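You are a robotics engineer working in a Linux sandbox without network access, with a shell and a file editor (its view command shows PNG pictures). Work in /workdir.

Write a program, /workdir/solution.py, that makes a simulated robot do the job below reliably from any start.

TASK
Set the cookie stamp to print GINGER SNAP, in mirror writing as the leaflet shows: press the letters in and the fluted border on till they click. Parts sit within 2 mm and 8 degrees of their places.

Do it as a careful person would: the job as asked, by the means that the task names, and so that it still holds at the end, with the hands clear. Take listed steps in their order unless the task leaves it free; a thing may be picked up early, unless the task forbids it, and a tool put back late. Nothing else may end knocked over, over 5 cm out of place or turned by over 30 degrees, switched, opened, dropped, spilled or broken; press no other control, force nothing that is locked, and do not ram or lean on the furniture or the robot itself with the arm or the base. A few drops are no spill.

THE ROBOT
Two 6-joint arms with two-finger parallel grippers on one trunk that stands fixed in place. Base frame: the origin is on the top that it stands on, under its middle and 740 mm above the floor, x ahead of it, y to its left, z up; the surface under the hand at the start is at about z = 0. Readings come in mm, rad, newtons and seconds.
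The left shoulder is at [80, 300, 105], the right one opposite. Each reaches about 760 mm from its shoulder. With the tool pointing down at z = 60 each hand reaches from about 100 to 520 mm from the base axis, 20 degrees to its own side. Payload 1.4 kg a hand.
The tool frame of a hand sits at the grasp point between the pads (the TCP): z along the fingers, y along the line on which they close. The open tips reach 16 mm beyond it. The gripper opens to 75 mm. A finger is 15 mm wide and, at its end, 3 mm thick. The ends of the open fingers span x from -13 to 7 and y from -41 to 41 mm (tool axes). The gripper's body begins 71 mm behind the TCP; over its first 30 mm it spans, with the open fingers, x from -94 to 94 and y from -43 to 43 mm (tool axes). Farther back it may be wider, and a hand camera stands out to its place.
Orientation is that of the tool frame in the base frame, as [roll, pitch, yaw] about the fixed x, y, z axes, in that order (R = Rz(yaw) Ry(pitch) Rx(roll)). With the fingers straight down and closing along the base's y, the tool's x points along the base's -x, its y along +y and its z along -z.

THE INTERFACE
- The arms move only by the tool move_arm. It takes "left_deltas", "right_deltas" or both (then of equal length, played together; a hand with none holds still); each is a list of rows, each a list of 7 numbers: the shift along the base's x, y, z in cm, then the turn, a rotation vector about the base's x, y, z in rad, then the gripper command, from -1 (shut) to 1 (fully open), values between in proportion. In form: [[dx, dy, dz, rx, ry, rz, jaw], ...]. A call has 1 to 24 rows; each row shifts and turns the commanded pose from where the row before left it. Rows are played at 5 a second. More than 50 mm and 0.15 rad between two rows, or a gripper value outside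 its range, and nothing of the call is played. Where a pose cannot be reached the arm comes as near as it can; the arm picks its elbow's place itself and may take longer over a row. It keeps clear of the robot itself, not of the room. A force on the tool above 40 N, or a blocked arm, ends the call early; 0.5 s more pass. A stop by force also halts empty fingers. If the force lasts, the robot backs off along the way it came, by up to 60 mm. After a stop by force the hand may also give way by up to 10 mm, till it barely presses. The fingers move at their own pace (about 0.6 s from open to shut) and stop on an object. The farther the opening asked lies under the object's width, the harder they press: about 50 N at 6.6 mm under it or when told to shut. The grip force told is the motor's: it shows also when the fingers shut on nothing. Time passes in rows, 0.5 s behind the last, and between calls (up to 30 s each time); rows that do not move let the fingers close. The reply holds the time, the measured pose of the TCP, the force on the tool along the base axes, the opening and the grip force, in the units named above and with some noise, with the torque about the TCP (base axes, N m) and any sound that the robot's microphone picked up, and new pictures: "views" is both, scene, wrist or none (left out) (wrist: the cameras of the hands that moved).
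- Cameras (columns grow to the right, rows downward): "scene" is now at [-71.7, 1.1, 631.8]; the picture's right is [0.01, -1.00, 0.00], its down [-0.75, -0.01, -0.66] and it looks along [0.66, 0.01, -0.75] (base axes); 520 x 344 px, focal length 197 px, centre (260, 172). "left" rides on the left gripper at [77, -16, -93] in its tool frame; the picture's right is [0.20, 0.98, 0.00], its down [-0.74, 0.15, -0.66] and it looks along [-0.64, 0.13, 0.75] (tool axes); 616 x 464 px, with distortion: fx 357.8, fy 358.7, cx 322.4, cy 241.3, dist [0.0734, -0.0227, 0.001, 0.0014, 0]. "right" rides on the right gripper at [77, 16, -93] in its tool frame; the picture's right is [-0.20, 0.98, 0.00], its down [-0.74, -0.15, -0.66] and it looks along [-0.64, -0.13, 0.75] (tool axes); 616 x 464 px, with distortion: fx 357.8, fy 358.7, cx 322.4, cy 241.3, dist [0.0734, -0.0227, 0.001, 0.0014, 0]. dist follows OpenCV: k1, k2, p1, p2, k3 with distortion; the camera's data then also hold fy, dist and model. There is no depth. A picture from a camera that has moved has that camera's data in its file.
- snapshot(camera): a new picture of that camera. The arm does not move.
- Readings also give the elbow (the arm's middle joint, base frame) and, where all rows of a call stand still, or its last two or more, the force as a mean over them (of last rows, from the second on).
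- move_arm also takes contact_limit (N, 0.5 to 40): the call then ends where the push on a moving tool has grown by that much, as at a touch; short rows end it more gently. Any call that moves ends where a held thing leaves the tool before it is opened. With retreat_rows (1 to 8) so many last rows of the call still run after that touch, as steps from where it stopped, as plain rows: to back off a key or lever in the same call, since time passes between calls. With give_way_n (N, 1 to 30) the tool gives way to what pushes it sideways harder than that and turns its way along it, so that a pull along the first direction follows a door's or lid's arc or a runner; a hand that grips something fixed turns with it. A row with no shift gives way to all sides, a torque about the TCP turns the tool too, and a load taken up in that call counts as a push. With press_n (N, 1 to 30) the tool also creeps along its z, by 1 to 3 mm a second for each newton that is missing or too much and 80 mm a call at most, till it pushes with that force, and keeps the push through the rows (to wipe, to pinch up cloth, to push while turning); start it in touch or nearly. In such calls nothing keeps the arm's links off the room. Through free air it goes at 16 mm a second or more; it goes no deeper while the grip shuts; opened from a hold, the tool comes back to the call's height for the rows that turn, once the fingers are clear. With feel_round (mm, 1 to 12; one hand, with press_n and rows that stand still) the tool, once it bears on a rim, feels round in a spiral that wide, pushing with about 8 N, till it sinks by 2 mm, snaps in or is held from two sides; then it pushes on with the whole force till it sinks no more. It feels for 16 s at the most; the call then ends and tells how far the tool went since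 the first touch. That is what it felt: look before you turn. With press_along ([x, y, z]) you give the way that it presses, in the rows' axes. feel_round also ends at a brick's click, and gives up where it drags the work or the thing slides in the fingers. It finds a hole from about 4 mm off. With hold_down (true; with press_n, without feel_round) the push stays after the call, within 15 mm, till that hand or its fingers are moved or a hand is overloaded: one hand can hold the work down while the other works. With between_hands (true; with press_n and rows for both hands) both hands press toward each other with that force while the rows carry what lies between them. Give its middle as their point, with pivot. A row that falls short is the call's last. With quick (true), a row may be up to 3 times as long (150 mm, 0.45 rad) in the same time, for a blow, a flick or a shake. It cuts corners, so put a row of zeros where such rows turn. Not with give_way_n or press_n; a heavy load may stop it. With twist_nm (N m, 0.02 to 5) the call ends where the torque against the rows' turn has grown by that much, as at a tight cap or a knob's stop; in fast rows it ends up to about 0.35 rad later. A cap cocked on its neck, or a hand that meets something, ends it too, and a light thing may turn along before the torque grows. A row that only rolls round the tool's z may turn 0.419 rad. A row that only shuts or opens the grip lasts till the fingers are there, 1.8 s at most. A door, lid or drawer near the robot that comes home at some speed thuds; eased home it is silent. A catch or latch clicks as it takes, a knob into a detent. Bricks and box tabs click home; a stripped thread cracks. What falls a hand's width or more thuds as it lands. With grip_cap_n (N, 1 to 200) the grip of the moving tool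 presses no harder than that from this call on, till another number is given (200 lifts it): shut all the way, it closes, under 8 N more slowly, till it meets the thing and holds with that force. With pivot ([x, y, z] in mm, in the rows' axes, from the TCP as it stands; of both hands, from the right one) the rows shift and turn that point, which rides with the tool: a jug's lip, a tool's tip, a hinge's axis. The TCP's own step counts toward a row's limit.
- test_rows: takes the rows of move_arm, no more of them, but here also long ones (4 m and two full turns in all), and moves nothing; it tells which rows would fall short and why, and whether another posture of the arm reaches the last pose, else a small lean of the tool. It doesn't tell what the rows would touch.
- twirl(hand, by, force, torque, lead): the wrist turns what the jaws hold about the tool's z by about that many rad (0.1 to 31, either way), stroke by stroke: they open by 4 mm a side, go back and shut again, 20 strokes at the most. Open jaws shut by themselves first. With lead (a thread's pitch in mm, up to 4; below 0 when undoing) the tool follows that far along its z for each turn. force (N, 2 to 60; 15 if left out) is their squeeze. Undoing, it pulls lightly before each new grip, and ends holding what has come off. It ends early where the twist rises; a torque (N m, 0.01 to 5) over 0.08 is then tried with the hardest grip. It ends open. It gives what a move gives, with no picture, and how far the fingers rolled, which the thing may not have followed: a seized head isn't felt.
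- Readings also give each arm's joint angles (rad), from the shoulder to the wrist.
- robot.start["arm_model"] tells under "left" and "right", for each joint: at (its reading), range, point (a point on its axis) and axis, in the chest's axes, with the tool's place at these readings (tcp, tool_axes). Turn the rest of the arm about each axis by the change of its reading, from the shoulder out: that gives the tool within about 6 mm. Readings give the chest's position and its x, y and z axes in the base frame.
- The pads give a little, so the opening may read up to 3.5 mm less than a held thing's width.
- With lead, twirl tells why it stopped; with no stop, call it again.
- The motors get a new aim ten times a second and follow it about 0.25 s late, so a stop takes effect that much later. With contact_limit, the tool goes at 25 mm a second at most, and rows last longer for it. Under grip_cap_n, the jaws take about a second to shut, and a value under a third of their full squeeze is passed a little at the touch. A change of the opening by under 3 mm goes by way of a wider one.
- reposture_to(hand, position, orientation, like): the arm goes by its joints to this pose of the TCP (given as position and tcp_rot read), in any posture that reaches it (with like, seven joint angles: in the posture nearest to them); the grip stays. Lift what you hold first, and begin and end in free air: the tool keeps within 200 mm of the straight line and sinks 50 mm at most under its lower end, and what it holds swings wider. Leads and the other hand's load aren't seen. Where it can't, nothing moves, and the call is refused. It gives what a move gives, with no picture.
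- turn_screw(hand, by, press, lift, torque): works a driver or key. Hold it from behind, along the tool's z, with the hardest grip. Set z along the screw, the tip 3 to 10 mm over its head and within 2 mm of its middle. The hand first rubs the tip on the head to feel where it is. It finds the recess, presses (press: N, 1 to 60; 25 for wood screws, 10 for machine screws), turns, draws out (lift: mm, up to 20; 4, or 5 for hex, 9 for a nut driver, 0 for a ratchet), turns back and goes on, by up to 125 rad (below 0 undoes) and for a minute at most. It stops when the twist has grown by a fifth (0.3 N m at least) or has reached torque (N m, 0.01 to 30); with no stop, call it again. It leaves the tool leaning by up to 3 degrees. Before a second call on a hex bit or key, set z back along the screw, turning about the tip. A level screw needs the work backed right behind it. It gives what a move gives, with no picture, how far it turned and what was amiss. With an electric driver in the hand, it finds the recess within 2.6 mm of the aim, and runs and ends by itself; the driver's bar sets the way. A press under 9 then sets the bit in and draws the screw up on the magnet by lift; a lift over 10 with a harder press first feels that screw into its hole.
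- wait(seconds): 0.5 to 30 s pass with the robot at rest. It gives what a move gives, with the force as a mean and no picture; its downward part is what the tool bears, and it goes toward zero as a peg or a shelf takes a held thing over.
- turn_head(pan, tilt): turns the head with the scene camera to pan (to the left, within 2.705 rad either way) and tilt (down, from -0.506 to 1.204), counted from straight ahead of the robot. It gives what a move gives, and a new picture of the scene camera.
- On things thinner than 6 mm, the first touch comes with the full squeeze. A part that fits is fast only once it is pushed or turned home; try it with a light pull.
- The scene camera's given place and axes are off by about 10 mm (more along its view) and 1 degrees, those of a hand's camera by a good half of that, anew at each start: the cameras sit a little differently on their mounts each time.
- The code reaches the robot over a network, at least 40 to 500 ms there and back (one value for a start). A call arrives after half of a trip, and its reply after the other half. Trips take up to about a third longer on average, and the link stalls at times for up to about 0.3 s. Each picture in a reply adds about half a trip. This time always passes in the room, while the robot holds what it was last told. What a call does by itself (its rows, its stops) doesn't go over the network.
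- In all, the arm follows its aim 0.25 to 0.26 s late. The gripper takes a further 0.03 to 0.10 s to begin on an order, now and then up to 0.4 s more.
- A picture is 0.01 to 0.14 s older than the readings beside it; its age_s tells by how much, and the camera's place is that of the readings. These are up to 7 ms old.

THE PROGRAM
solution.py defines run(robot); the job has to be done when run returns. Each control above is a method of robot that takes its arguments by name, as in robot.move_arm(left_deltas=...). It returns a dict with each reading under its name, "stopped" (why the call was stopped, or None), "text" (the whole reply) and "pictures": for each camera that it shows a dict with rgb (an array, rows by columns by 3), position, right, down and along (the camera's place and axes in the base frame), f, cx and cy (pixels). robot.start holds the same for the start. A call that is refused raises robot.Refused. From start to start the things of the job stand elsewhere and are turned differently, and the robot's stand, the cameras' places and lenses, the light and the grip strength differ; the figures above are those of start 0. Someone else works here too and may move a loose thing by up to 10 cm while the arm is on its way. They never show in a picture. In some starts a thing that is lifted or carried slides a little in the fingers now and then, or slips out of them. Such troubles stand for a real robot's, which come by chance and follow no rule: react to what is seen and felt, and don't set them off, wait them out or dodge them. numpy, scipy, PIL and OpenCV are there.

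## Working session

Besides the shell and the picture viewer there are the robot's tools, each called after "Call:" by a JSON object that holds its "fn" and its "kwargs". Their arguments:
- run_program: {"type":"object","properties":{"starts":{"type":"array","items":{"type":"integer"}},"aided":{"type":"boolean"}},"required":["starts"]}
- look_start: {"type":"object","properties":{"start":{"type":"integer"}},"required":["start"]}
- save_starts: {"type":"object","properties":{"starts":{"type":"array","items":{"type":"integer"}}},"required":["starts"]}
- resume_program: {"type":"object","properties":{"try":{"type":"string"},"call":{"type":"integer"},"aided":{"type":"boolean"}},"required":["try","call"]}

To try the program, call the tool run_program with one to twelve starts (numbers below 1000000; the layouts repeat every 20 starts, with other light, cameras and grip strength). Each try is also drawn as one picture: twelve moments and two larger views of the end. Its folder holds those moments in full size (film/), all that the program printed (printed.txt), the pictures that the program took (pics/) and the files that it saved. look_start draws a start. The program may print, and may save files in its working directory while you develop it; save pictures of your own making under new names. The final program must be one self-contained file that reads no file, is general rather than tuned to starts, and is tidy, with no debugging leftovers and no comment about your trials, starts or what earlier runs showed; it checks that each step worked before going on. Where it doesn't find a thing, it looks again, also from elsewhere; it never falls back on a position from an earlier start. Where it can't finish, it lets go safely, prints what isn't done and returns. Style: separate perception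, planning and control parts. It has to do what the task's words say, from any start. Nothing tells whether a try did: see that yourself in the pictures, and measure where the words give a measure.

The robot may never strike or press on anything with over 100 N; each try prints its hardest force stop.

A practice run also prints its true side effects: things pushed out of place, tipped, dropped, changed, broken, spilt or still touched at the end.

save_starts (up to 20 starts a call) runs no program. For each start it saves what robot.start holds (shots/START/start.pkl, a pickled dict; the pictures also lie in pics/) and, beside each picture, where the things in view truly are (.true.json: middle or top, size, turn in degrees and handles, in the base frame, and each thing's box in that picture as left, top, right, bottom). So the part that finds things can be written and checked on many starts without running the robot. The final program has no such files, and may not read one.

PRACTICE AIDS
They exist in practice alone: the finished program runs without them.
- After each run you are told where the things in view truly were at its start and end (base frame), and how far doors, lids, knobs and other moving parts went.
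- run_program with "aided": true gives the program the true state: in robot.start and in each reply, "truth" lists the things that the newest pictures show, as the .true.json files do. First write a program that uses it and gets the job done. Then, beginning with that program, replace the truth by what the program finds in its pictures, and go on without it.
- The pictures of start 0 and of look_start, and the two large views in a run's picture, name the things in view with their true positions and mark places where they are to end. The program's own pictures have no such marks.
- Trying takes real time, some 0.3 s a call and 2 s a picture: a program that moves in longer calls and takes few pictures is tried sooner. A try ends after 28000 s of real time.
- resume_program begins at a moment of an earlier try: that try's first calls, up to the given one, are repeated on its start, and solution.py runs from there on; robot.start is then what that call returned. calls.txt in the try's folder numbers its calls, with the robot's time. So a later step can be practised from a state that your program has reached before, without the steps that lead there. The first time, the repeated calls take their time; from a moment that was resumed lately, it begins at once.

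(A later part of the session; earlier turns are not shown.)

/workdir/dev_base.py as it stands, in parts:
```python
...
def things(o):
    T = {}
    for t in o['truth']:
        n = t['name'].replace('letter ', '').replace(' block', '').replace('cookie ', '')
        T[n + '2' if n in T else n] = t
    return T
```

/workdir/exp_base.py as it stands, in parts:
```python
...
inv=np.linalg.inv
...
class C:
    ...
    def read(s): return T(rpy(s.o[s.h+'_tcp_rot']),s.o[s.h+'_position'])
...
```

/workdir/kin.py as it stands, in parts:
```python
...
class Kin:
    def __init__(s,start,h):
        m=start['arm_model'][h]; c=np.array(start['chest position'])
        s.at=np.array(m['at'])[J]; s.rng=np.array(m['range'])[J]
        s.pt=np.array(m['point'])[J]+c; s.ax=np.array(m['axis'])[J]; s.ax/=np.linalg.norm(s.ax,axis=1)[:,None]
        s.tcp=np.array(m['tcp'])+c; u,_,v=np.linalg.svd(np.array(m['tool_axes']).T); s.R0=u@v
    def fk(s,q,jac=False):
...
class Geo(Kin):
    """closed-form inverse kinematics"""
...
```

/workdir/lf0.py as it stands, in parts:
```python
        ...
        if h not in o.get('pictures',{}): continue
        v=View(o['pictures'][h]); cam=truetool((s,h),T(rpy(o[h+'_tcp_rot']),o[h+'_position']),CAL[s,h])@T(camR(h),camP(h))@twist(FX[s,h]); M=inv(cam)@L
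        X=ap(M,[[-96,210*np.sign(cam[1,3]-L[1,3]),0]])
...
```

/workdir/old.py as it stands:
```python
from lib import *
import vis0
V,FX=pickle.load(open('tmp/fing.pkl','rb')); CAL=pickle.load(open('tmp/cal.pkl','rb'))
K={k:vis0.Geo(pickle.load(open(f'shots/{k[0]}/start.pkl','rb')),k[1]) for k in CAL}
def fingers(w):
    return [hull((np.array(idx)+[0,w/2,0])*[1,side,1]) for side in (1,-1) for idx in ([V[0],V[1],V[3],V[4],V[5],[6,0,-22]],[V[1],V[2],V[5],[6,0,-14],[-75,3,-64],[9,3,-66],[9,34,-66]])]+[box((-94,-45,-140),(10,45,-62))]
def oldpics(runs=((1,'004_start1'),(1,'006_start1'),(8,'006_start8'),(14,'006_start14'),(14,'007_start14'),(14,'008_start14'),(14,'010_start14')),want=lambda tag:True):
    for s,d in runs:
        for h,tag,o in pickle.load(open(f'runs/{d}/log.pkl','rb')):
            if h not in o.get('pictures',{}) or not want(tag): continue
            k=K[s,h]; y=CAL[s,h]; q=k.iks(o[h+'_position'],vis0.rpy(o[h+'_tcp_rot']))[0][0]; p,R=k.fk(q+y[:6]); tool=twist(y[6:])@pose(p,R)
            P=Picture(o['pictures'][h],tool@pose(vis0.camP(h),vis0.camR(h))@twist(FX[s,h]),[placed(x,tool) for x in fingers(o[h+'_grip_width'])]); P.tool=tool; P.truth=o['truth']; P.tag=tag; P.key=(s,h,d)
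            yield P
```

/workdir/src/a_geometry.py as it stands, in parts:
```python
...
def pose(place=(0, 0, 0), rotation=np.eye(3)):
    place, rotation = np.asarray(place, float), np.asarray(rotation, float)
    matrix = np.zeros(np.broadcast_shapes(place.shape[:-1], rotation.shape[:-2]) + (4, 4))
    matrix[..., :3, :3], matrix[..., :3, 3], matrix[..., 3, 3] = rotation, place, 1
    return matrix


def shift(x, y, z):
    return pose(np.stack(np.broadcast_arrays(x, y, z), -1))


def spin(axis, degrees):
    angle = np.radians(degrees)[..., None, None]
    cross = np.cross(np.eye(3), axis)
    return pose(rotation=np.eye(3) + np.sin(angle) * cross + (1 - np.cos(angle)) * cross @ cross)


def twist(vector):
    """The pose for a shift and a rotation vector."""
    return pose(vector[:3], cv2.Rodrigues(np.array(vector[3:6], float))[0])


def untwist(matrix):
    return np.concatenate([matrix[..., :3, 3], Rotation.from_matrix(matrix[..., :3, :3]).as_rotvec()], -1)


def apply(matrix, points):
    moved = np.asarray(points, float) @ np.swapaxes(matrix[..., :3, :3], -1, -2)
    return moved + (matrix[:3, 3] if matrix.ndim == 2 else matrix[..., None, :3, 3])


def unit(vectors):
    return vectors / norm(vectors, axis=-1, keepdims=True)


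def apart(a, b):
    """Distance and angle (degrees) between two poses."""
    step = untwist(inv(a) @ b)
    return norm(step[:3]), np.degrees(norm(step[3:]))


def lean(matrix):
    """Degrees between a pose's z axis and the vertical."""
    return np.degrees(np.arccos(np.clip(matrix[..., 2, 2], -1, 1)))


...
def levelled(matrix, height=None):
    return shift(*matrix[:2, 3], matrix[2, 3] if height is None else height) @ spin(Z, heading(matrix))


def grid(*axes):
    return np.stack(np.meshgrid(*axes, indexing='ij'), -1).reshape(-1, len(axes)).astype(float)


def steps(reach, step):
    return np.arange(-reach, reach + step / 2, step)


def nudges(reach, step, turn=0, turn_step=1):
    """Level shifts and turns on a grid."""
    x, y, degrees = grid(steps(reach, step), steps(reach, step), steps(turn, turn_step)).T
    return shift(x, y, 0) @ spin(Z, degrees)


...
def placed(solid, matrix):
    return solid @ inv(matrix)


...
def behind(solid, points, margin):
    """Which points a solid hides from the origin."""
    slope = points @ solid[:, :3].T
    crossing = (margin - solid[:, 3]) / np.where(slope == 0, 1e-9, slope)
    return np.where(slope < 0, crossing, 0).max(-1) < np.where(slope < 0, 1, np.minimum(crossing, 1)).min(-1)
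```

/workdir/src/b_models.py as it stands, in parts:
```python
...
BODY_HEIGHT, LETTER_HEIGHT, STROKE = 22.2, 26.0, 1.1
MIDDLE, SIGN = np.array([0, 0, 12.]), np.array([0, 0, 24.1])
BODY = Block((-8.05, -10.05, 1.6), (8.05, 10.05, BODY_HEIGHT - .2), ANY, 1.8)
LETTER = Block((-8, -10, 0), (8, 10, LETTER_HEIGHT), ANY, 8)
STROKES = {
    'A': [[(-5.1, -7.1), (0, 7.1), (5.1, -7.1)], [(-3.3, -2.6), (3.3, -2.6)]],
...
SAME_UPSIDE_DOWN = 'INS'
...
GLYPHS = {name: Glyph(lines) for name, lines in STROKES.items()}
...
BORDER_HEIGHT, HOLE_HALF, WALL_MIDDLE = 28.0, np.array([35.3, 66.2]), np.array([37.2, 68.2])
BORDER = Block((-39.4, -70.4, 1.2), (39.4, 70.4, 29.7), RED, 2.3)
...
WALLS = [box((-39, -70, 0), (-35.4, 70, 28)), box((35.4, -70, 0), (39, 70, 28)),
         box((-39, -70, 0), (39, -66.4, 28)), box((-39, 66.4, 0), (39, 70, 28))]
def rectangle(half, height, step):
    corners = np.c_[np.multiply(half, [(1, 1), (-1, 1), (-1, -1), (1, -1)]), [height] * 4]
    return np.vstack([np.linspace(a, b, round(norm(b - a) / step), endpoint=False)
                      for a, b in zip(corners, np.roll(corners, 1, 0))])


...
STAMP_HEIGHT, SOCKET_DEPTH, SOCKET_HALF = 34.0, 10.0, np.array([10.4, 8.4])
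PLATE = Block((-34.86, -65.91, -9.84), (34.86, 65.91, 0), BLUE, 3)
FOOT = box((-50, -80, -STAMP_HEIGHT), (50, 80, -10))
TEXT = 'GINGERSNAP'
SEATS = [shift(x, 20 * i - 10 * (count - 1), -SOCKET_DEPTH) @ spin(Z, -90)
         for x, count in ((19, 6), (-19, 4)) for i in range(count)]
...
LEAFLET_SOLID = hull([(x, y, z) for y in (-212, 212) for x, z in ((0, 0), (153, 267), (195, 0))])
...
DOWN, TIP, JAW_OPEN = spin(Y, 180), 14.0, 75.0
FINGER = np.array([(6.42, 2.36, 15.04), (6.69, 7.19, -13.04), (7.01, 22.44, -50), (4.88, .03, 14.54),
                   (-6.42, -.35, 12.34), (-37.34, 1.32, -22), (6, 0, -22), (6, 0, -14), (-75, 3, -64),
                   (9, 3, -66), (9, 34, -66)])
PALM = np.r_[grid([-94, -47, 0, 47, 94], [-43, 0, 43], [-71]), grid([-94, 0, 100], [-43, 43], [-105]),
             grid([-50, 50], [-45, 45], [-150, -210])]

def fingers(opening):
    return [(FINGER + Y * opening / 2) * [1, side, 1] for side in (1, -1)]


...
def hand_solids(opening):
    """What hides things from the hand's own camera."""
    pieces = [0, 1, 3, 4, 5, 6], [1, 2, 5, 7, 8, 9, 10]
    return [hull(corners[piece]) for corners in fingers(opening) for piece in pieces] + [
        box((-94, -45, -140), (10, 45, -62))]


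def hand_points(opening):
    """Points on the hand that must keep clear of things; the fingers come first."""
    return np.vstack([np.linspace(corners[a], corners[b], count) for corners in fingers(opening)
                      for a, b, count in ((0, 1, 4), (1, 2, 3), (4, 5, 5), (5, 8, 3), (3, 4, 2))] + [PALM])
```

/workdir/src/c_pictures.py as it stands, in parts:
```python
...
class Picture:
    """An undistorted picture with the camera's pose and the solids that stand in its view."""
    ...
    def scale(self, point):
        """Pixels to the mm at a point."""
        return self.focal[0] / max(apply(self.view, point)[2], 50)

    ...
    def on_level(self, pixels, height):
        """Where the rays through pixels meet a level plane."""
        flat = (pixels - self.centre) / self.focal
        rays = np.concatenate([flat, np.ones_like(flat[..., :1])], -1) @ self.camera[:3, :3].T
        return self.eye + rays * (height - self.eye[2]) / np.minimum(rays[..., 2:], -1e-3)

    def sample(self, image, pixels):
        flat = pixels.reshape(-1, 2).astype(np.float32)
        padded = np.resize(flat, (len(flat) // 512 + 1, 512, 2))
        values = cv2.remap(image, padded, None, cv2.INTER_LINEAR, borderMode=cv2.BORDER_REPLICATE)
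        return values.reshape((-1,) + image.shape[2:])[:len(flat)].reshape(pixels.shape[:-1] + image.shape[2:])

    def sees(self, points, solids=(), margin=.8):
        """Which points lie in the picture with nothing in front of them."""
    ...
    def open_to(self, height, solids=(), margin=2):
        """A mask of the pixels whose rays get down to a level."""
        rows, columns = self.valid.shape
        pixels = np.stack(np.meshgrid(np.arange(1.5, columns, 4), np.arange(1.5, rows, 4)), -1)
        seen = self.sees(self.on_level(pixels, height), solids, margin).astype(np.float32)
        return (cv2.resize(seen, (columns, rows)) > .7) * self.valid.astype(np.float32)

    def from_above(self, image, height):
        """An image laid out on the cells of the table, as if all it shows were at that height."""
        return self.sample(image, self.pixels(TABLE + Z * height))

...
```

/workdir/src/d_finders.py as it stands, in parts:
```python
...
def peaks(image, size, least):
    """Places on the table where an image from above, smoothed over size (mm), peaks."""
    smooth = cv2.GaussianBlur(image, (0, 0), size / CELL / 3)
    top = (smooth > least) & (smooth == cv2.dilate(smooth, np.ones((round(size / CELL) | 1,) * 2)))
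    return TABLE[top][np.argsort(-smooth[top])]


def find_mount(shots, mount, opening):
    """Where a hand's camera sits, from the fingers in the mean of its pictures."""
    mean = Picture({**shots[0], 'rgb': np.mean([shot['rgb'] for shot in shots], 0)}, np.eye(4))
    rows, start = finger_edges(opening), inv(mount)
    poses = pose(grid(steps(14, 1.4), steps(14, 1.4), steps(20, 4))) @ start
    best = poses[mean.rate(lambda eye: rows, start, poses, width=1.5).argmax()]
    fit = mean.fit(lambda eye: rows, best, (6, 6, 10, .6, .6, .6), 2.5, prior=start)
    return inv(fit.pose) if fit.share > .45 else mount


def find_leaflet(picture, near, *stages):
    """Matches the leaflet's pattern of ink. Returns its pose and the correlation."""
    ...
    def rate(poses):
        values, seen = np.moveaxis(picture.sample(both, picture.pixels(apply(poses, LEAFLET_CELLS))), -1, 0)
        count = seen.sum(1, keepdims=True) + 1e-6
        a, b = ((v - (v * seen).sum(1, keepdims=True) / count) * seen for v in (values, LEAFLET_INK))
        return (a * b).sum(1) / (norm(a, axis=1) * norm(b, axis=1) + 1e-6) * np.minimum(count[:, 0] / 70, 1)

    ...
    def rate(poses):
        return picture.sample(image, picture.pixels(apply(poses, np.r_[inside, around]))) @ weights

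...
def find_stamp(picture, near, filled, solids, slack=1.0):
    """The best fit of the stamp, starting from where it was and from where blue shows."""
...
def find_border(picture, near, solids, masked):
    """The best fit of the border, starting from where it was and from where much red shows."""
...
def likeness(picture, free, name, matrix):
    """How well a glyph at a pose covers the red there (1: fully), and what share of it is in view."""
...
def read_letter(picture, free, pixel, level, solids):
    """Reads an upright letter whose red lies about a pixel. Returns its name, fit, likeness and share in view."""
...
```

View /workdir/tmp/a.png

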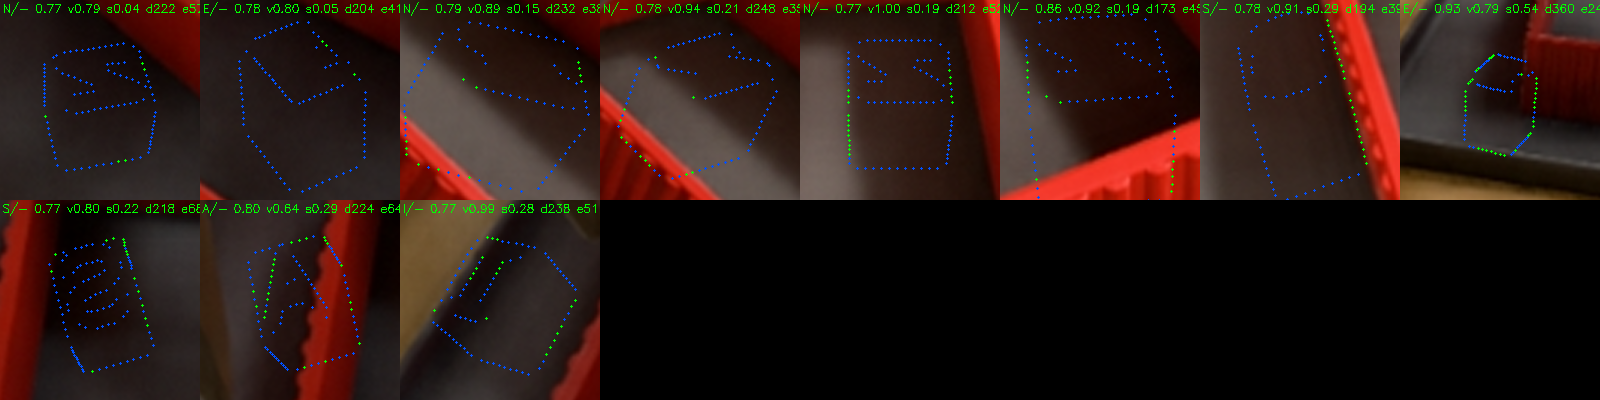

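```bash
cd /workdir; cat >> src/d_finders.py <<'E'
def tipped_edges(eye):
    return BODY.edges(eye, creases=True)


def fit_tipped(picture, free, start, solids, rise=2.5):
    """Fits a letter's bare body. Returns the fit, or None where the red near it is not at its sign."""
    fit = picture.fit(tipped_edges, start, (4, 4, rise, 10, 10, 10), 2, solids)
    around = picture.pixels(apply(fit.pose, MIDDLE) + grid(steps(17, 1), steps(17, 1), [0]))
    red = picture.sample(picture.red * free, around) ** 2
    rays = picture.on_level(around, -10) - picture.eye
    on_sign = behind(placed(SIGN_SOLID, pose(-picture.eye) @ fit.pose), rays, 1.5)
    return fit if fit.share > .75 and fit.count > 55 and red @ ~on_sign < 8 + .2 * red.sum() else None


def find_tipped(picture, free, pixel, level, solids):
    """Finds a letter that lies or leans, with its red about a pixel."""
    for tips in ((90,), (65, 115, 40)):
        guesses = []
        for turned in (spin(Z, turn) @ spin(axis, tip) for axis in (X, Y) for tip in tips for turn in range(0, 360, 10)):
            sign = apply(turned, SIGN)
            height = level - apply(turned, LETTER.corners)[:, 2].min() + sign[2]
            start = pose(picture.on_level(pixel, height) - sign) @ turned
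            poses = nudges(9, 1.5) @ start
            ratings = picture.rate(tipped_edges, start, poses, solids)
            guesses.append((ratings.max(), poses[ratings.argmax()]))
        guesses.sort(key=lambda guess: -guess[0])
        fits = [fit for _, start in guesses[:8] if (fit := fit_tipped(picture, free, start, solids))]
        if fits:
            return max(fits, key=lambda fit: fit.merit)
    return None


def pale_beside(picture, place):
    """Whether something as pale as a letter's body lies beside a red spot."""
    pixels = picture.pixels(place + grid(steps(16, 1), steps(16, 1), [0]))
    blue, red = picture.sample(picture.rgb, pixels)[:, 2], picture.sample(picture.red, pixels)
    return (red > .9).sum() > 8 and np.percentile(blue, 90) > 1.6 * np.median(blue[red > .9]) + 20


def find_held(picture, part, tool):
    """Where a part sits between the fingers. It may have slid in their plane."""
    spread, axes = (3, .5, 3, 1, 6, 1), tool[:3, :3]
    if part.name == BORDER_NAME:
        spread = (3, 1.5, 3, 3, 6, 2)
    fit = picture.fit(part.edges, part.pose, spread, 2.5, axes=axes)
    if fit.share < .8:
        best = []
        for turn in steps(42, 6):
            start = tool @ shift(0, 0, TIP) @ spin(Y, turn) @ shift(0, 0, -TIP) @ inv(tool) @ part.pose
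            poses = pose(grid(steps(12, 1.5), [0], steps(12, 1.5)) @ axes.T) @ start
            ratings = picture.rate(part.edges, start, poses)
            best.append((ratings.max(), poses[ratings.argmax()]))
        best.sort(key=lambda guess: -guess[0])
        fit = max([fit] + [picture.fit(part.edges, start, spread, 2, axes=axes) for _, start in best[:3]],
                  key=lambda fit: fit.merit)
    return fit.pose if fit.share > .62 and fit.count > 25 else None


E
python - <<'E'
s=open('/workdir/src/b_models.py').read()
s=s.replace("STROKES = {","SIGN_SOLID = box((-6.2, -8.2, BODY_HEIGHT), (6.2, 8.2, LETTER_HEIGHT))\nSTROKES = {")
s=s.replace('''PALM = np.r_[grid([-94, -47, 0, 47, 94], [-43, 0, 43], [-71]), grid([-94, 0, 100], [-43, 43], [-105]),
             grid([-50, 50], [-45, 45], [-150, -210])]''','''PALM = np.r_[grid([-94, -72, 72, 94], steps(43, 17.2), [-71]), grid([-40, 0, 40], [-43, 0, 43], [-71]),
             grid([-94, 0, 100], [-43, 43], [-105]), grid([-50, 50], [-45, 45], [-150, -210])]''')
s=s.replace('''    """Points on the hand that must keep clear of things; the fingers come first."""''','''    """Points on the hand that must keep clear of things."""''')
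open('/workdir/src/b_models.py','w').write(s)
E
cat > src/e_world.py <<'E'
BORDER_NAME, TIPPED = 'border', '?'
CELLS = TABLE[4::8, 4::8].reshape(-1, 3)


class Part:
    """A loose letter or the border. A letter that does not stand upright has no name yet."""

    def __init__(self, name, matrix):
        self.name, self.pose, self.seen = name, matrix, None

    @property
    def shape(self):
        return BORDER if self.name == BORDER_NAME else LETTER

    @property
    def edges(self):
        return {BORDER_NAME: border_edges, TIPPED: tipped_edges}.get(self.name) or GLYPHS[self.name].edges

    @property
    def middle(self):
        return apply(self.pose, MIDDLE)

    def solids(self):
        return [placed(solid, self.pose) for solid in (WALLS if self.name == BORDER_NAME else [LETTER.solid])]

    def update(self, name, matrix, picture):
        """Takes a new sighting; a part that looks the same both ways keeps its way round."""
        if (name == BORDER_NAME or name in SAME_UPSIDE_DOWN + TIPPED) and apart(matrix, self.pose)[1] > 120:
            matrix = matrix @ spin(Z, 180)
        self.name, self.pose, self.seen = name, matrix, picture


class World:
    """What is known of the table, brought up to date by every picture."""

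    def __init__(self, leaflet, stamp):
        self.leaflet, self.stamp, self.stamp_seen = leaflet, stamp, None
        self.parts, self.filled = [], set()
        self.bare = np.zeros(TABLE.shape[:2], np.float32)
        self.interest = 1.0 * (CELLS[:, 0] > 70) * (np.hypot(CELLS[:, 0] - 60, np.abs(CELLS[:, 1]) - 300) < 580)

    def named(self, name):
        return [part for part in self.parts if part.name == name]

    def leaflet_solid(self):
        return placed(LEAFLET_SOLID, self.leaflet)

    def stamp_solids(self):
        return [placed(solid, self.stamp) for solid in (FOOT, PLATE.solid)]

    def in_sockets(self, solid):
        return [placed(solid, self.stamp @ SEATS[socket]) for socket in self.filled]

    def solids(self, but=None):
        loose = [solid for part in self.parts if part is not but for solid in part.solids()]
        return [self.leaflet_solid(), *self.stamp_solids(), *self.in_sockets(LETTER.solid), *loose]

    def wonder_about(self, place, radius, weight):
        self.interest += weight * np.exp(-.5 * (norm(CELLS[:, :2] - place[:2], axis=1) / radius) ** 2)

    def forget(self, part):
        if part in self.parts:
            self.parts.remove(part)
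        self.wonder_about(part.middle, 70, 2)

    def observe(self, picture):
        self.observe_leaflet(picture)
        self.observe_stamp(picture)
        self.observe_border(picture)
        self.observe_table(picture)
        self.observe_letters(picture)

    def observe_leaflet(self, picture):
        found, match = find_leaflet(picture, self.leaflet, (30, 6, 4, 2), (4, 2, 1, 1))
        if match < .8:
            found, match = find_leaflet(picture, self.leaflet, (120, 15, 12, 6), (12, 4, 4, 2))
        if match > .85:
            self.leaflet = found

    def observe_stamp(self, picture):
        walls = [solid for part in self.named(BORDER_NAME) for solid in part.solids()]
        fit = find_stamp(picture, self.stamp, self.filled, [self.leaflet_solid(), *walls])
        if fit.share > .78 and fit.count > 85 and lean(fit.pose) < 5:
            self.stamp, self.stamp_seen = fit.pose, picture

    def observe_border(self, picture):
        known = next(iter(self.named(BORDER_NAME)), None)
        fixed = [self.leaflet_solid(), *self.stamp_solids(), *self.in_sockets(LETTER.solid)]
        fit = find_border(picture, known and known.pose, fixed, ())
        if fit.share > .68 and fit.count > (90 if known and apart(fit.pose, known.pose)[0] < 10 else 140):
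            if not known:
                known = Part(BORDER_NAME, fit.pose)
                self.parts.append(known)
            known.update(BORDER_NAME, fit.pose, picture)

    def observe_table(self, picture):
        """Marks where bare wood shows, and loses interest in what has been seen."""
        solids = self.solids()
        near = np.clip((430 - norm(TABLE - picture.eye, axis=-1)) / 150, 0, 1)
        weight = .7 * near * picture.from_above(picture.open_to(0, solids), 0)
        self.bare += weight * ((picture.from_above(picture.warmth, 0) > .17) - self.bare)
        signs = CELLS + SIGN
        self.interest *= 1 - view_quality(signs - picture.eye) * (.4 * picture.sees(signs) + .55 * picture.sees(signs, solids))

    def observe_letters(self, picture):
        walls = [solid for part in self.named(BORDER_NAME) for solid in part.solids()]
        solids = [*self.stamp_solids(), *walls]
        free = picture.open_to(LETTER_HEIGHT, [self.leaflet_solid()]) * picture.open_to(0, walls + self.in_sockets(SIGN_SOLID), 3)
        for part in self.named(TIPPED):
            if picture.distance(part.middle) < 330 and (fit := fit_tipped(picture, free, part.pose, solids)):
                part.update(TIPPED, fit.pose, picture)
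        spots = peaks(picture.from_above(picture.red * free, LETTER_HEIGHT), 20, .05) + Z * LETTER_HEIGHT
        for spot in spots[norm(spots - picture.eye, axis=1) < 420][:16]:
            self.identify(picture, free, spot, solids)
        for part in list(self.parts):
            if part.seen is not picture and part.name != BORDER_NAME and picture.distance(part.middle) < 300:
                around = part.middle + grid([-14, 14], [-14, 14], [12])
                in_view = picture.sample(free, picture.pixels(around)).all() and picture.sees(around, self.solids(part)).all()
                if in_view and not (norm(spots - part.middle, axis=1) < 35).any():
                    self.forget(part)

    def identify(self, picture, free, spot, solids):
        """Takes a red spot for an upright letter, a tipped one, or a place to look at again."""
        pixel, levels = picture.pixels(spot), [2]
        over_stamp = apply(inv(self.stamp), picture.on_level(pixel, STAMP_HEIGHT + 18))
        if (np.abs(over_stamp[:2]) < (60, 90)).all():
            if self.stamp_seen is not picture and self.filled:
                return
            levels += [STAMP_HEIGHT, STAMP_HEIGHT - 9]
        name, fit, match, in_view = max((read_letter(picture, free, pixel, level, solids) for level in levels),
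                                        key=lambda reading: reading[2] + .3 * reading[1].share)
        if match > .87 and fit.share > .68 and in_view > .8:
            return self.enter(name, fit.pose, picture)
        explained = any(part.seen is picture and norm(picture.pixels(apply(part.pose, SIGN)) - pixel)
                        < 14 * picture.scale(spot) for part in self.parts)
        if explained or not pale_beside(picture, spot):
            return
        if picture.distance(spot) < 330 and in_view > .8:
            fits = [fit for level in levels[:2] if (fit := find_tipped(picture, free, pixel, level, solids))]
            if fits:
                return self.enter(TIPPED, max(fits, key=lambda fit: fit.merit).pose, picture)
        if not any(norm(part.middle - spot) < 30 for part in self.parts):
            self.wonder_about(spot, 15, 6)

    def enter(self, name, matrix, picture):
        new = Part(name, matrix)
        old = [part for part in self.parts if part.name != BORDER_NAME and norm(part.middle - new.middle) < 15]
        if not old:
            self.parts.append(new)
        next(iter(old), new).update(name, matrix, picture)

    def check_socket(self, picture, socket):
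        """How high (mm) the right letter stands over its seat: inf where it is not there, None where unseen."""
        name, seat = TEXT[socket], self.stamp @ SEATS[socket]
        others = [placed(LETTER.solid, self.stamp @ SEATS[other]) for other in self.filled - {socket}]
        free = picture.open_to(STAMP_HEIGHT + 14, margin=1)
        if self.stamp_seen is not picture or likeness(picture, free, name, seat)[1] < .8:
            return None
        poses = seat @ shift(0, 0, np.arange(0, 11.))
        start = poses[picture.rate(GLYPHS[name].edges, seat, poses, others).argmax()]
        fit = picture.fit(GLYPHS[name].edges, start, (.3, .3, 3, 1, 1, 1.5), 1.5, others + self.stamp_solids())
        offset = untwist(inv(seat) @ fit.pose)
        return offset[2] if likeness(picture, free, name, fit.pose)[0] > .8 and norm(offset[:2]) < 2 else np.inf


def view_quality(rays):
    """How well a letter can be read along rays from the camera."""
    distance = norm(rays, axis=-1)
    return np.clip((430 - distance) / 130, 0, 1) * np.clip((-rays[..., 2] / distance - .4) / .25, 0, 1)


E
cat > src/f_planning.py <<'E'
# ======================================================================================
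# Planning
# ======================================================================================

JOINTS = [0, 1, 3, 4, 5, 6]


class Trouble(Exception):
    """A step did not work; the job looks again and plans anew."""


def from_segment(points, start, end):
    run = end - start
    part = np.clip(((points - start) * run).sum(-1) / (run * run).sum(-1), 0, 1)
    return norm(points - start - part[..., None] * run, axis=-1)


class ArmModel:
    """An arm's kinematics, with the errors of its readings and its camera's place on the hand."""

    def __init__(self, start, side):
        model, chest = start['arm_model'][side], np.array(start['chest position'])
        self.side, self.at, self.range = side, np.array(model['at'])[JOINTS], np.array(model['range'])[JOINTS]
        self.point, self.axis = np.array(model['point'])[JOINTS] + chest, unit(np.array(model['axis'])[JOINTS])
        self.home = pose(model['tcp'] + chest, Rotation.from_matrix(np.transpose(model['tool_axes'])).as_matrix())
        self.offsets, self.stand = np.zeros(6), np.eye(4)
        point, axis = self.point, self.axis
        wrist = point[4] + axis[4] * np.linalg.lstsq(np.c_[axis[4], -axis[5]], point[5] - point[4], rcond=None)[0][0]
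        links = np.diff([*point[:4], wrist], axis=0)
        links -= np.outer(links @ axis[1], axis[1])
        self.wrist, self.shoulder, self.links = apply(inv(self.home), wrist), norm(links[0, :2]), norm(links[1:], axis=1)
        self.sign = np.sign(np.diag(self.angles(self.forward(self.at + .01 * np.eye(6))) - self.angles(self.home)))
        self.zero = self.at - self.sign * self.angles(self.home)
        self.mount = inv(read_pose(start, side)) @ Picture(start['pictures'][side]).camera

    def chain(self, joints, count):
        matrix = np.eye(4)
        for i in range(count):
            turn = spin(self.axis[i], np.degrees(joints[..., i] - self.at[i]))
            turn[..., :3, 3] = self.point[i] - turn[..., :3, :3] @ self.point[i]
            matrix = matrix @ turn
        return matrix

    def forward(self, joints):
        """The tool's pose as the robot reads it."""
        return self.chain(joints, 6) @ self.home

    def angles(self, tools):
        """The arm's angles in closed form: a turning plane with three links, then two turns of the wrist."""
        x, y, z = np.moveaxis(tools[..., :3, 3] + tools[..., :3, :3] @ self.wrist - [*self.point[0, :2], self.point[1, 2]], -1, 0)
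        azimuth = np.arctan2(y, x)
        local = spin(Z, -np.degrees(azimuth)) @ tools
        pitch, aside = np.arctan2(local[..., 0, 2], -local[..., 2, 2]), np.arcsin(np.clip(local[..., 1, 2], -1, 1))
        ahead = local[..., 0, :3] * np.cos(pitch)[..., None] + local[..., 2, :3] * np.sin(pitch)[..., None]
        upper, lower, hand = self.links
        out, up = np.hypot(x, y) - self.shoulder - hand * np.sin(pitch), z + hand * np.cos(pitch)
        bend = np.arccos(np.clip((out ** 2 + up ** 2 - upper ** 2 - lower ** 2) / (2 * upper * lower), -1, 1))
        rise = np.arctan2(up, out) + np.arctan2(lower * np.sin(bend), upper + lower * np.cos(bend))
        return np.stack([azimuth, rise, bend, pitch - rise + bend, aside, np.arctan2(ahead[..., 1], -ahead[..., 0])], -1)

    def inverse(self, tools):
        return self.zero + self.sign * self.angles(tools)

    def tool(self, joints):
        """The tool's true pose."""
        return self.stand @ self.forward(joints + self.offsets)

    def joints(self, tools):
        return self.inverse(inv(self.stand) @ tools) - self.offsets

    def margin(self, joints):
        """How far (rad) the joints are from their limits and the elbow from being straight."""
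        room = np.minimum(joints - self.range[:, 0], self.range[:, 1] - joints).min(-1)
        return np.minimum(room, (joints[..., 2] - self.zero[2] - max(-self.offsets[2], 0)) * .5 - .12)

    def self_gap(self, joints):
        """How far (mm) the hand is from where the robot stops it for its own body's sake."""
        points = apply(self.forward(joints), np.r_[grid([-94, 0], [-45, 45], [-71, -100]), [(0, 0, 15), (90, 0, -90), (70, 0, -120)]])
        shoulder, elbow = apply(self.chain(joints, 1), self.point[1:2]), apply(self.chain(joints, 2), self.point[2:3])
        upper_arm = from_segment(points, shoulder, elbow) - np.repeat([92, 80], [8, 3])
        column = from_segment(points, self.point[0] * [1, 1, 0], self.point[0] * [1, 1, 0] + 110 * Z) - 80
        pole = norm(points[..., :2] + [30, 0], axis=-1) - 125
        return np.min([upper_arm, column, pole], (0, -1))

    def calibrate(self, joints, stamps, guess):
        """Fits the readings' errors to poses of the stamp in the camera's frame. Returns the stamp and each miss."""
        def misses(values):
            self.offsets, self.stand = values[:6], twist(values[6:12])
            stamp = levelled(guess, STAMP_HEIGHT) @ shift(*values[12:14], 0) @ spin(Z, values[14])
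            return stamp, untwist(inv(stamp) @ self.tool(joints) @ self.mount @ stamps) / np.repeat([1, .007], 3)

        spread = np.repeat([.05, 5, .01, 200], [6, 3, 3, 3])
        best = least_squares(lambda v: np.r_[misses(v)[1].ravel(), v / spread], np.zeros(15), x_scale=spread, loss='soft_l1')
        stamp, errors = misses(best.x)
        return stamp, norm(errors, axis=1)


def read_pose(reading, side):
    return pose(reading[side + '_position'], Rotation.from_euler('xyz', reading[side + '_tcp_rot']).as_matrix())


def raised(matrix, height):
    return shift(0, 0, height) @ matrix


def clearance(tools, points, solids, floor=0.):
    """How far points on the tool stay from solids and over a floor, for each pose (up to 40 mm)."""
    gaps = np.empty(len(tools))
    for first in range(0, len(tools), 500):
        places = apply(tools[first:first + 500], points).astype(np.float32)
        least, middle = np.minimum(places[..., 2].min(1) - floor, 40), places.mean(1)
        radius = norm(points - points.mean(0), axis=1).max()
        for solid in solids:
            near = gap(solid, middle) < radius + 40
            least[near] = np.minimum(least[near], gap(solid.astype(np.float32), places[near]).min(1))
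        gaps[first:first + 500] = least
    return gaps


def opening_for(part):
    return 18.0 if part.name == BORDER_NAME else 34.0


def grips_for(name):
    """The poses of the tool, in a part's frame, in which it may be gripped."""
    if name == BORDER_NAME:
        x, side, turn, tilt = grid([-10, 10], [-1, 1], [0, 180], steps(20, 10)).T
        tips = shift(x, side * WALL_MIDDLE[1], BORDER_HEIGHT - 11) @ spin(Z, turn)
    elif name == TIPPED:
        turn, tilt = grid([0, 90, 180, 270], np.arange(-180, 180, 6)).T
        return pose(MIDDLE) @ spin(Z, turn) @ spin(Y, -tilt) @ DOWN @ shift(0, 0, -TIP - 1)
    else:
        turn, tilt = grid([0, 90, 180, 270], steps(35, 5)).T
        tips = spin(Z, turn) @ shift(tilt / 6 - 1.5, 0, 15 + .08 * np.abs(tilt))
    return tips @ spin(Y, -tilt) @ DOWN @ shift(0, 0, -TIP)


def tool_tilt(tools):
    """Degrees between the fingers and straight down."""
    return 180 - lean(tools)


Pick = namedtuple('Pick', 'cost arm part grip')
Put = namedtuple('Put', 'cost pose seat')


class Planner:
    """Chooses views, grips, places to put things and ways between them."""

    HOVER, FLOOR, STOPOVER, HOPELESS = 44., 32., 8., 100.

    def __init__(self, world, arms):
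        self.world, self.arms, self.failures = world, arms, []

    def obstacles(self, arm, but=None):
        side = np.sign(arm.point[0, 1])
        low, high = sorted([-side * 245, -side * 560])
        return [*self.world.solids(but), box((-50, low, 0), (330, high, 500))]

    def effort(self, arm, tools, opening, solids):
        """The cost of working at tool poses: near limits, near things, or where it went wrong before."""
        flat = tools.reshape(-1, 4, 4)
        cost, joints = np.full(len(flat), np.inf), arm.joints(flat)
        margin = np.minimum(arm.margin(joints), arm.margin(arm.joints(raised(flat, self.HOVER))) + .03)
        able = (margin > .02) & (tool_tilt(flat) < 42)
        own, room = arm.self_gap(joints[able]), clearance(flat[able], hand_points(opening), solids)
        cost[able] = (16 * np.maximum(.22 - margin[able], 0) + .2 * np.maximum(12 - own, 0) + .4 * np.maximum(7 - room, 0)
                      + 3 * np.maximum(2 - room, 0) + np.where((own < -15) | (room < -2), np.inf, 0)
                      + (tool_tilt(flat[able]) / 22) ** 2)
        for other, tool in self.failures:
            if other is arm:
                cost += 3 * (norm(flat[:, :3, 3] - tool[:3, 3], axis=1) < 25) * (norm(flat[:, :3, :3] - tool[:3, :3], axis=(1, 2)) < .3)
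        return cost.reshape(tools.shape[:-2])

    def seating(self, arm, part, grips, seats):
        """For each grip, the cost of setting the part into the best of its seats, and which that is."""
        if not len(seats):
            return np.full(len(grips), np.inf), np.zeros(len(grips), int)
        tools = (levelled(self.world.stamp, STAMP_HEIGHT) @ seats)[:, None] @ grips
        cost = self.effort(arm, tools, opening_for(part), self.obstacles(arm, part))
        outward = np.degrees(np.arcsin(-grips[:, 2, 0]))
        usable = (np.abs(grips[:, 1, 1]) > .97) & (tool_tilt(grips) < 28)
        if part.name != BORDER_NAME:
            usable &= apply(grips, FINGER[[0, 4]])[..., 2].min(1) > SOCKET_DEPTH + .5
        return np.where(usable, cost.min(0) + .12 * np.maximum(8 - outward, 0), np.inf), cost.argmin(0)

    def rests(self, part):
        """Level poses on bare table, clear of everything else."""
        half = part.shape.corners[-1, :2] + (4 if part.name == BORDER_NAME else 10)
        outline = np.vstack([rectangle(half * size, 8, 7) for size in (.6, 1)])
        x, y, turn = grid(np.arange(130, 490, 20), steps(340, 20), np.arange(0, 360, 30)).T
        rests = shift(x, y, 0) @ spin(Z, turn)
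        cells = np.round((apply(rests, outline)[..., :2] - TABLE[0, 0, :2]) / CELL).astype(int)
        bare = cv2.erode(self.world.bare, np.ones((5, 5)))[cells[..., 0], cells[..., 1]].min(1)
        room = clearance(rests, outline, self.world.solids(part), -40)
        fitness = np.minimum(room, 25) - 60 * np.maximum(.5 - bare, 0) - np.abs(y) / 60
        spots = []
        while len(spots) < 20 and fitness.max() > -10:
            here = norm(rests[:, :2, 3] - rests[fitness.argmax(), :2, 3], axis=1)
            spots.append(np.flatnonzero((here < 1) & (fitness > fitness.max() - 10)))
            fitness[here < 45] = -np.inf
        spots = np.concatenate(spots or [np.zeros(0, int)])
        return rests[spots], .15 * np.maximum(20 - room[spots], 0) + 12 * np.maximum(.5 - bare[spots], 0)

    def onward(self, part, rests, seats):
        """The cost of the next step from poses on the table: to seat the part or, lying, to right it."""
        cost, upright = np.full(len(rests), self.HOPELESS), lean(rests[0]) < 1
        grips = grips_for(('I' if part.name == TIPPED else part.name) if upright else TIPPED)
        for arm in self.arms:
            if upright and len(seats):
                later = self.seating(arm, part, grips, seats)[0]
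            else:
                later = np.where(tool_tilt(grips) < (1 if upright else 56), 0, np.inf)
            later[tool_tilt(rests[0] @ grips) > 38] = np.inf
            for index in np.argsort(later)[:min(6, np.isfinite(later).sum())]:
                now = self.effort(arm, rests @ grips[index], opening_for(part), self.obstacles(arm, part))
                cost = np.minimum(cost, now + later[index])
        return cost + (0 if upright else self.STOPOVER)

    def stopovers(self, part, seats):
        """A function that gives the best way to put the part on the table from a grip."""
        rests, crowding = self.rests(part)
        faces = [np.eye(4)] + [spin(axis, turn) for axis in (X, Y) for turn in (90, -90) if part.name != BORDER_NAME]

        def grounded(turned):
            return raised(turned, -apply(turned, part.shape.corners)[:, 2].min()) if lean(turned) > 1 else turned

        @lru_cache
        def onward(face):
            return self.onward(part, rests @ grounded(faces[face]), seats)

        def best(arm, grip):
            puts = [Put(np.inf, None, None)]
            for index, face in enumerate(faces if len(rests) else ()):
                tool = face @ grip
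                excess = max(tool_tilt(tool) - 33, 0)
                if excess < 23 and abs(tool[2, 1]) < .3:
                    poses = rests @ grounded(spin(unit(np.cross(Z, tool[:3, 2]) + 1e-9), excess) @ face)
                    cost = self.effort(arm, poses @ grip, opening_for(part), self.obstacles(arm, part))
                    cost += onward(index) + crowding + self.STOPOVER + (excess / 12) ** 2
                    puts.append(Put(cost.min(), poses[cost.argmin()], None))
            return min(puts, key=lambda put: put.cost)

        return best

    def choose_pick(self, part, seats):
        """The arm and the grip with which a part gets to its seat most easily."""
        grips, options = grips_for(part.name), []
        for arm in self.arms:
            cost = self.effort(arm, part.pose @ grips, opening_for(part), self.obstacles(arm, part))
            cost[np.abs((part.pose @ grips)[:, 2, 1]) > .5] = np.inf
            seating = self.seating(arm, part, grips, seats)[0]
            options += [(cost[i], seating[i], arm, grips[i]) for i in np.flatnonzero(np.isfinite(cost))]
        picks = [Pick(cost + seating, arm, part, grip) for cost, seating, arm, grip in options]
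        best, stopover = min(picks, key=lambda pick: pick.cost, default=Pick(np.inf, None, part, None)), None
        for cost, _, arm, grip in sorted(options, key=lambda option: option[0]):
            if cost + self.STOPOVER < best.cost:
                stopover = stopover or self.stopovers(part, seats)
                best = min(best, Pick(cost + stopover(arm, grip).cost, arm, part, grip), key=lambda pick: pick.cost)
        return best

    def choose_put(self, arm, part, grip, seats):
        """Where a held part goes: into a seat if it can, else onto the table for a new grip."""
        (cost,), (index,) = self.seating(arm, part, grip[None], seats)
        puts = [Put(cost - 3, None, seats[index])] if np.isfinite(cost) else []
        if cost > self.STOPOVER:
            puts.append(self.stopovers(part, seats)(arm, grip))
        return min(puts, key=lambda put: put.cost)

    def choose_press(self, target):
        """The arm and the tool's pose, in a target's frame, to press on its origin with shut fingers."""
        turn, tilt = grid(np.arange(0, 360, 90), steps(20, 10)).T
        poses = spin(Z, turn) @ spin(Y, -tilt) @ DOWN @ shift(0, 0, -TIP)
        costs = np.array([self.effort(arm, raised(target @ poses, 10), 0, self.obstacles(arm)) for arm in self.arms])
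        costs += turn % 180 / 45
        if not np.isfinite(costs.min()):
            raise Trouble('the place to press is out of reach')
        arm, index = np.unravel_index(costs.argmin(), costs.shape)
        return self.arms[arm], poses[index]

    def safety(self, arm, joints, points):
        """How much room (mm) the hand has in postures that it passes through."""
        room = clearance(arm.tool(joints), points, self.obstacles(arm), self.FLOOR)
        return np.min([room, arm.self_gap(joints) + 15, 400 * arm.margin(joints) + 15], 0)

    def route(self, arm, start, goal, points):
        """Postures that lead to a goal with room all the way, if need be over higher and nearer ones."""
        def eased(joints, up, back):
            tool = arm.tool(joints)
            return arm.joints(pose(up * Z - back * unit((tool[:3, 3] - arm.point[0]) * [1, 1, 0])) @ tool)

        ways = [[goal]]
        for up, back in ((30, 0), (30, 50), (0, -50), (70, 0), (70, 70), (70, -70), (30, 120), (120, 140), (130, -60)):
            first, last = eased(start, up, back), eased(goal, up, back)
            ways += [[eased((start + goal) / 2, up, back), goal], [first, goal], [last, goal], [first, last, goal]]
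        ends = np.minimum(self.safety(arm, np.array([start, goal]), points) - 1, 18)
        best, most = None, -6
        for way in ways:
            path = np.vstack([np.linspace(a, b, 3 + int(np.abs(b - a).max() / .04)) for a, b in zip([start] + way, way)])
            places = arm.tool(path)[:, :3, 3]
            needed = np.min([end + .1 * norm(places - place, axis=1) for end, place in zip(ends, places[[0, -1]])], 0)
            spare = (self.safety(arm, path, points) - np.minimum(needed, 18)).min()
            if spare >= 0:
                return way
            if spare > most:
                best, most = way, spare
        if best is None:
            raise Trouble('no free way')
        return best


class Views:
    """Postures from which a hand's camera looks down on the table."""

    def __init__(self, arm, shot):
        self.arm, self.lens = arm, Picture(shot, arm.mount, hand_solids(JAW_OPEN))
        rows, columns = self.lens.valid.shape
        flat = (grid(range(rows), range(columns))[:, ::-1] - self.lens.centre) / self.lens.focal
        seen = self.lens.sees(apply(arm.mount, 300 * np.c_[flat, np.ones(len(flat))])).reshape(rows, columns)
        self.mask = cv2.erode(seen.astype(np.float32), np.ones((31, 31)))
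        azimuth, radius, height, turn, tilt, aside = np.random.default_rng(0).uniform(
            (-110, 130, 80, -115, -45, -25), (110, 540, 210, 115, 20, 25), (9000, 6)).T
        tools = (shift(*arm.point[0, :2], 0) @ spin(Z, azimuth) @ shift(radius, 0, height)
                 @ spin(Z, turn) @ spin(Y, -tilt) @ spin(X, aside) @ DOWN)
        joints = arm.joints(tools)
        self.joints = joints[(arm.margin(joints) > .12) & (arm.self_gap(joints) > 20) & (tools[:, 0, 3] > 60)]
        self.uses = np.zeros(len(self.joints))

    def quality(self, points):
        """For each posture and point, how well the camera sees it, and from how far."""
        tools, points = self.arm.tool(self.joints).astype(np.float32), points.astype(np.float32)
        rays = points - (tools @ self.arm.mount)[:, None, :3, 3].astype(np.float32)
        return view_quality(rays) * self.lens.sample(self.mask, self.lens.pixels(apply(inv(tools), points))), norm(rays, axis=-1)

    def of_whole(self, points):
        """For each posture, how good a close view of all of some points it gives."""
        quality, distance = self.quality(points)
        return quality.mean(1) ** 3 * np.clip(1.6 - distance.mean(1) / 300, 0, 1)

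    def of_cells(self, interest):
        """For each posture, how much of what is of interest on the table it shows."""
        near = norm(CELLS - self.arm.point[0], axis=1) < 680
        cells = np.argsort(-interest * near)[:1200]
        return sum(self.quality(CELLS[some] + SIGN)[0] @ interest[some] for some in np.array_split(cells, 8))


E
cat > t7.py <<'E'
from t3 import *
import kin
st=pickle.load(open('shots/14/start.pkl','rb'))
for h in ('left','right'):
    A=ArmModel(st,h); k=kin.Geo(st,h); q=A.at+np.random.default_rng(0).uniform(-.6,.6,(200,6)); T=A.forward(q)
    print(np.abs(A.inverse(T)-q).max(),A.zero,A.sign,A.links,A.shoulder,A.wrist,A.mount[:3,3])
A=ArmModel(st,'left')
D=pickle.load(open('runs/012_start14/tr.pkl','rb')); bad=np.array(['every row' not in o['text'] for *_,o in D]); g=A.self_gap(np.array([d[2] for d in D]))
for lo,hi in ((-99,-30),(-30,-15),(-15,-5),(-5,5),(5,12),(12,25),(25,999)): m=(g>lo)&(g<=hi); print(lo,hi,m.sum(),bad[m].sum())
for tilt in (0,10,20,35):
    r=np.arange(60,700.); print(tilt,[ (lambda m:(r[m>.02].min(),r[m>.02].max()))(A.margin(A.joints(shift(60+r,300,z)@spin(Y,-tilt)@DOWN))) for z in (30,75,100)])
t0=time.time(); V_=Views(A,st['pictures']['left']); print(len(V_.joints),time.time()-t0)
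E
python t7.py
```

```text
0.0006395464750741375 [0.   1.57 0.24 1.33 1.57 0.  ] [-1. -1.  1. -1.  1. -1.] [264.06 252.25  73.95] 20.000237898769146 [ -44.01    0.01 -166.29] [ 76.98 -16.44 -93.5 ]
0.000686235417494907 [0.   1.57 0.24 1.33 1.57 0.  ] [ 1. -1.  1. -1. -1.  1.] [264.02 252.23  74.05] 20.000245098588774 [ -43.94   -0.05 -166.28] [ 77.23  16.07 -93.75]
-99 -30 116 94
-30 -15 37 20
-15 -5 23 7
-5 5 16 3
5 12 12 0
12 25 23 0
25 999 179 0
0 [(np.float64(60.0), np.float64(459.0)), (np.float64(60.0), np.float64(430.0)), (np.float64(60.0), np.float64(408.0))]
10 [(np.float64(60.0), np.float64(500.0)), (np.float64(60.0), np.float64(482.0)), (np.float64(60.0), np.float64(470.0))]
20 [(np.float64(60.0), np.float64(544.0)), (np.float64(60.0), np.float64(526.0)), (np.float64(60.0), np.float64(514.0))]
35 [(np.float64(73.0), np.float64(611.0)), (np.float64(60.0), np.float64(595.0)), (np.float64(60.0), np.float64(584.0))]
1622 0.35098743438720703
```

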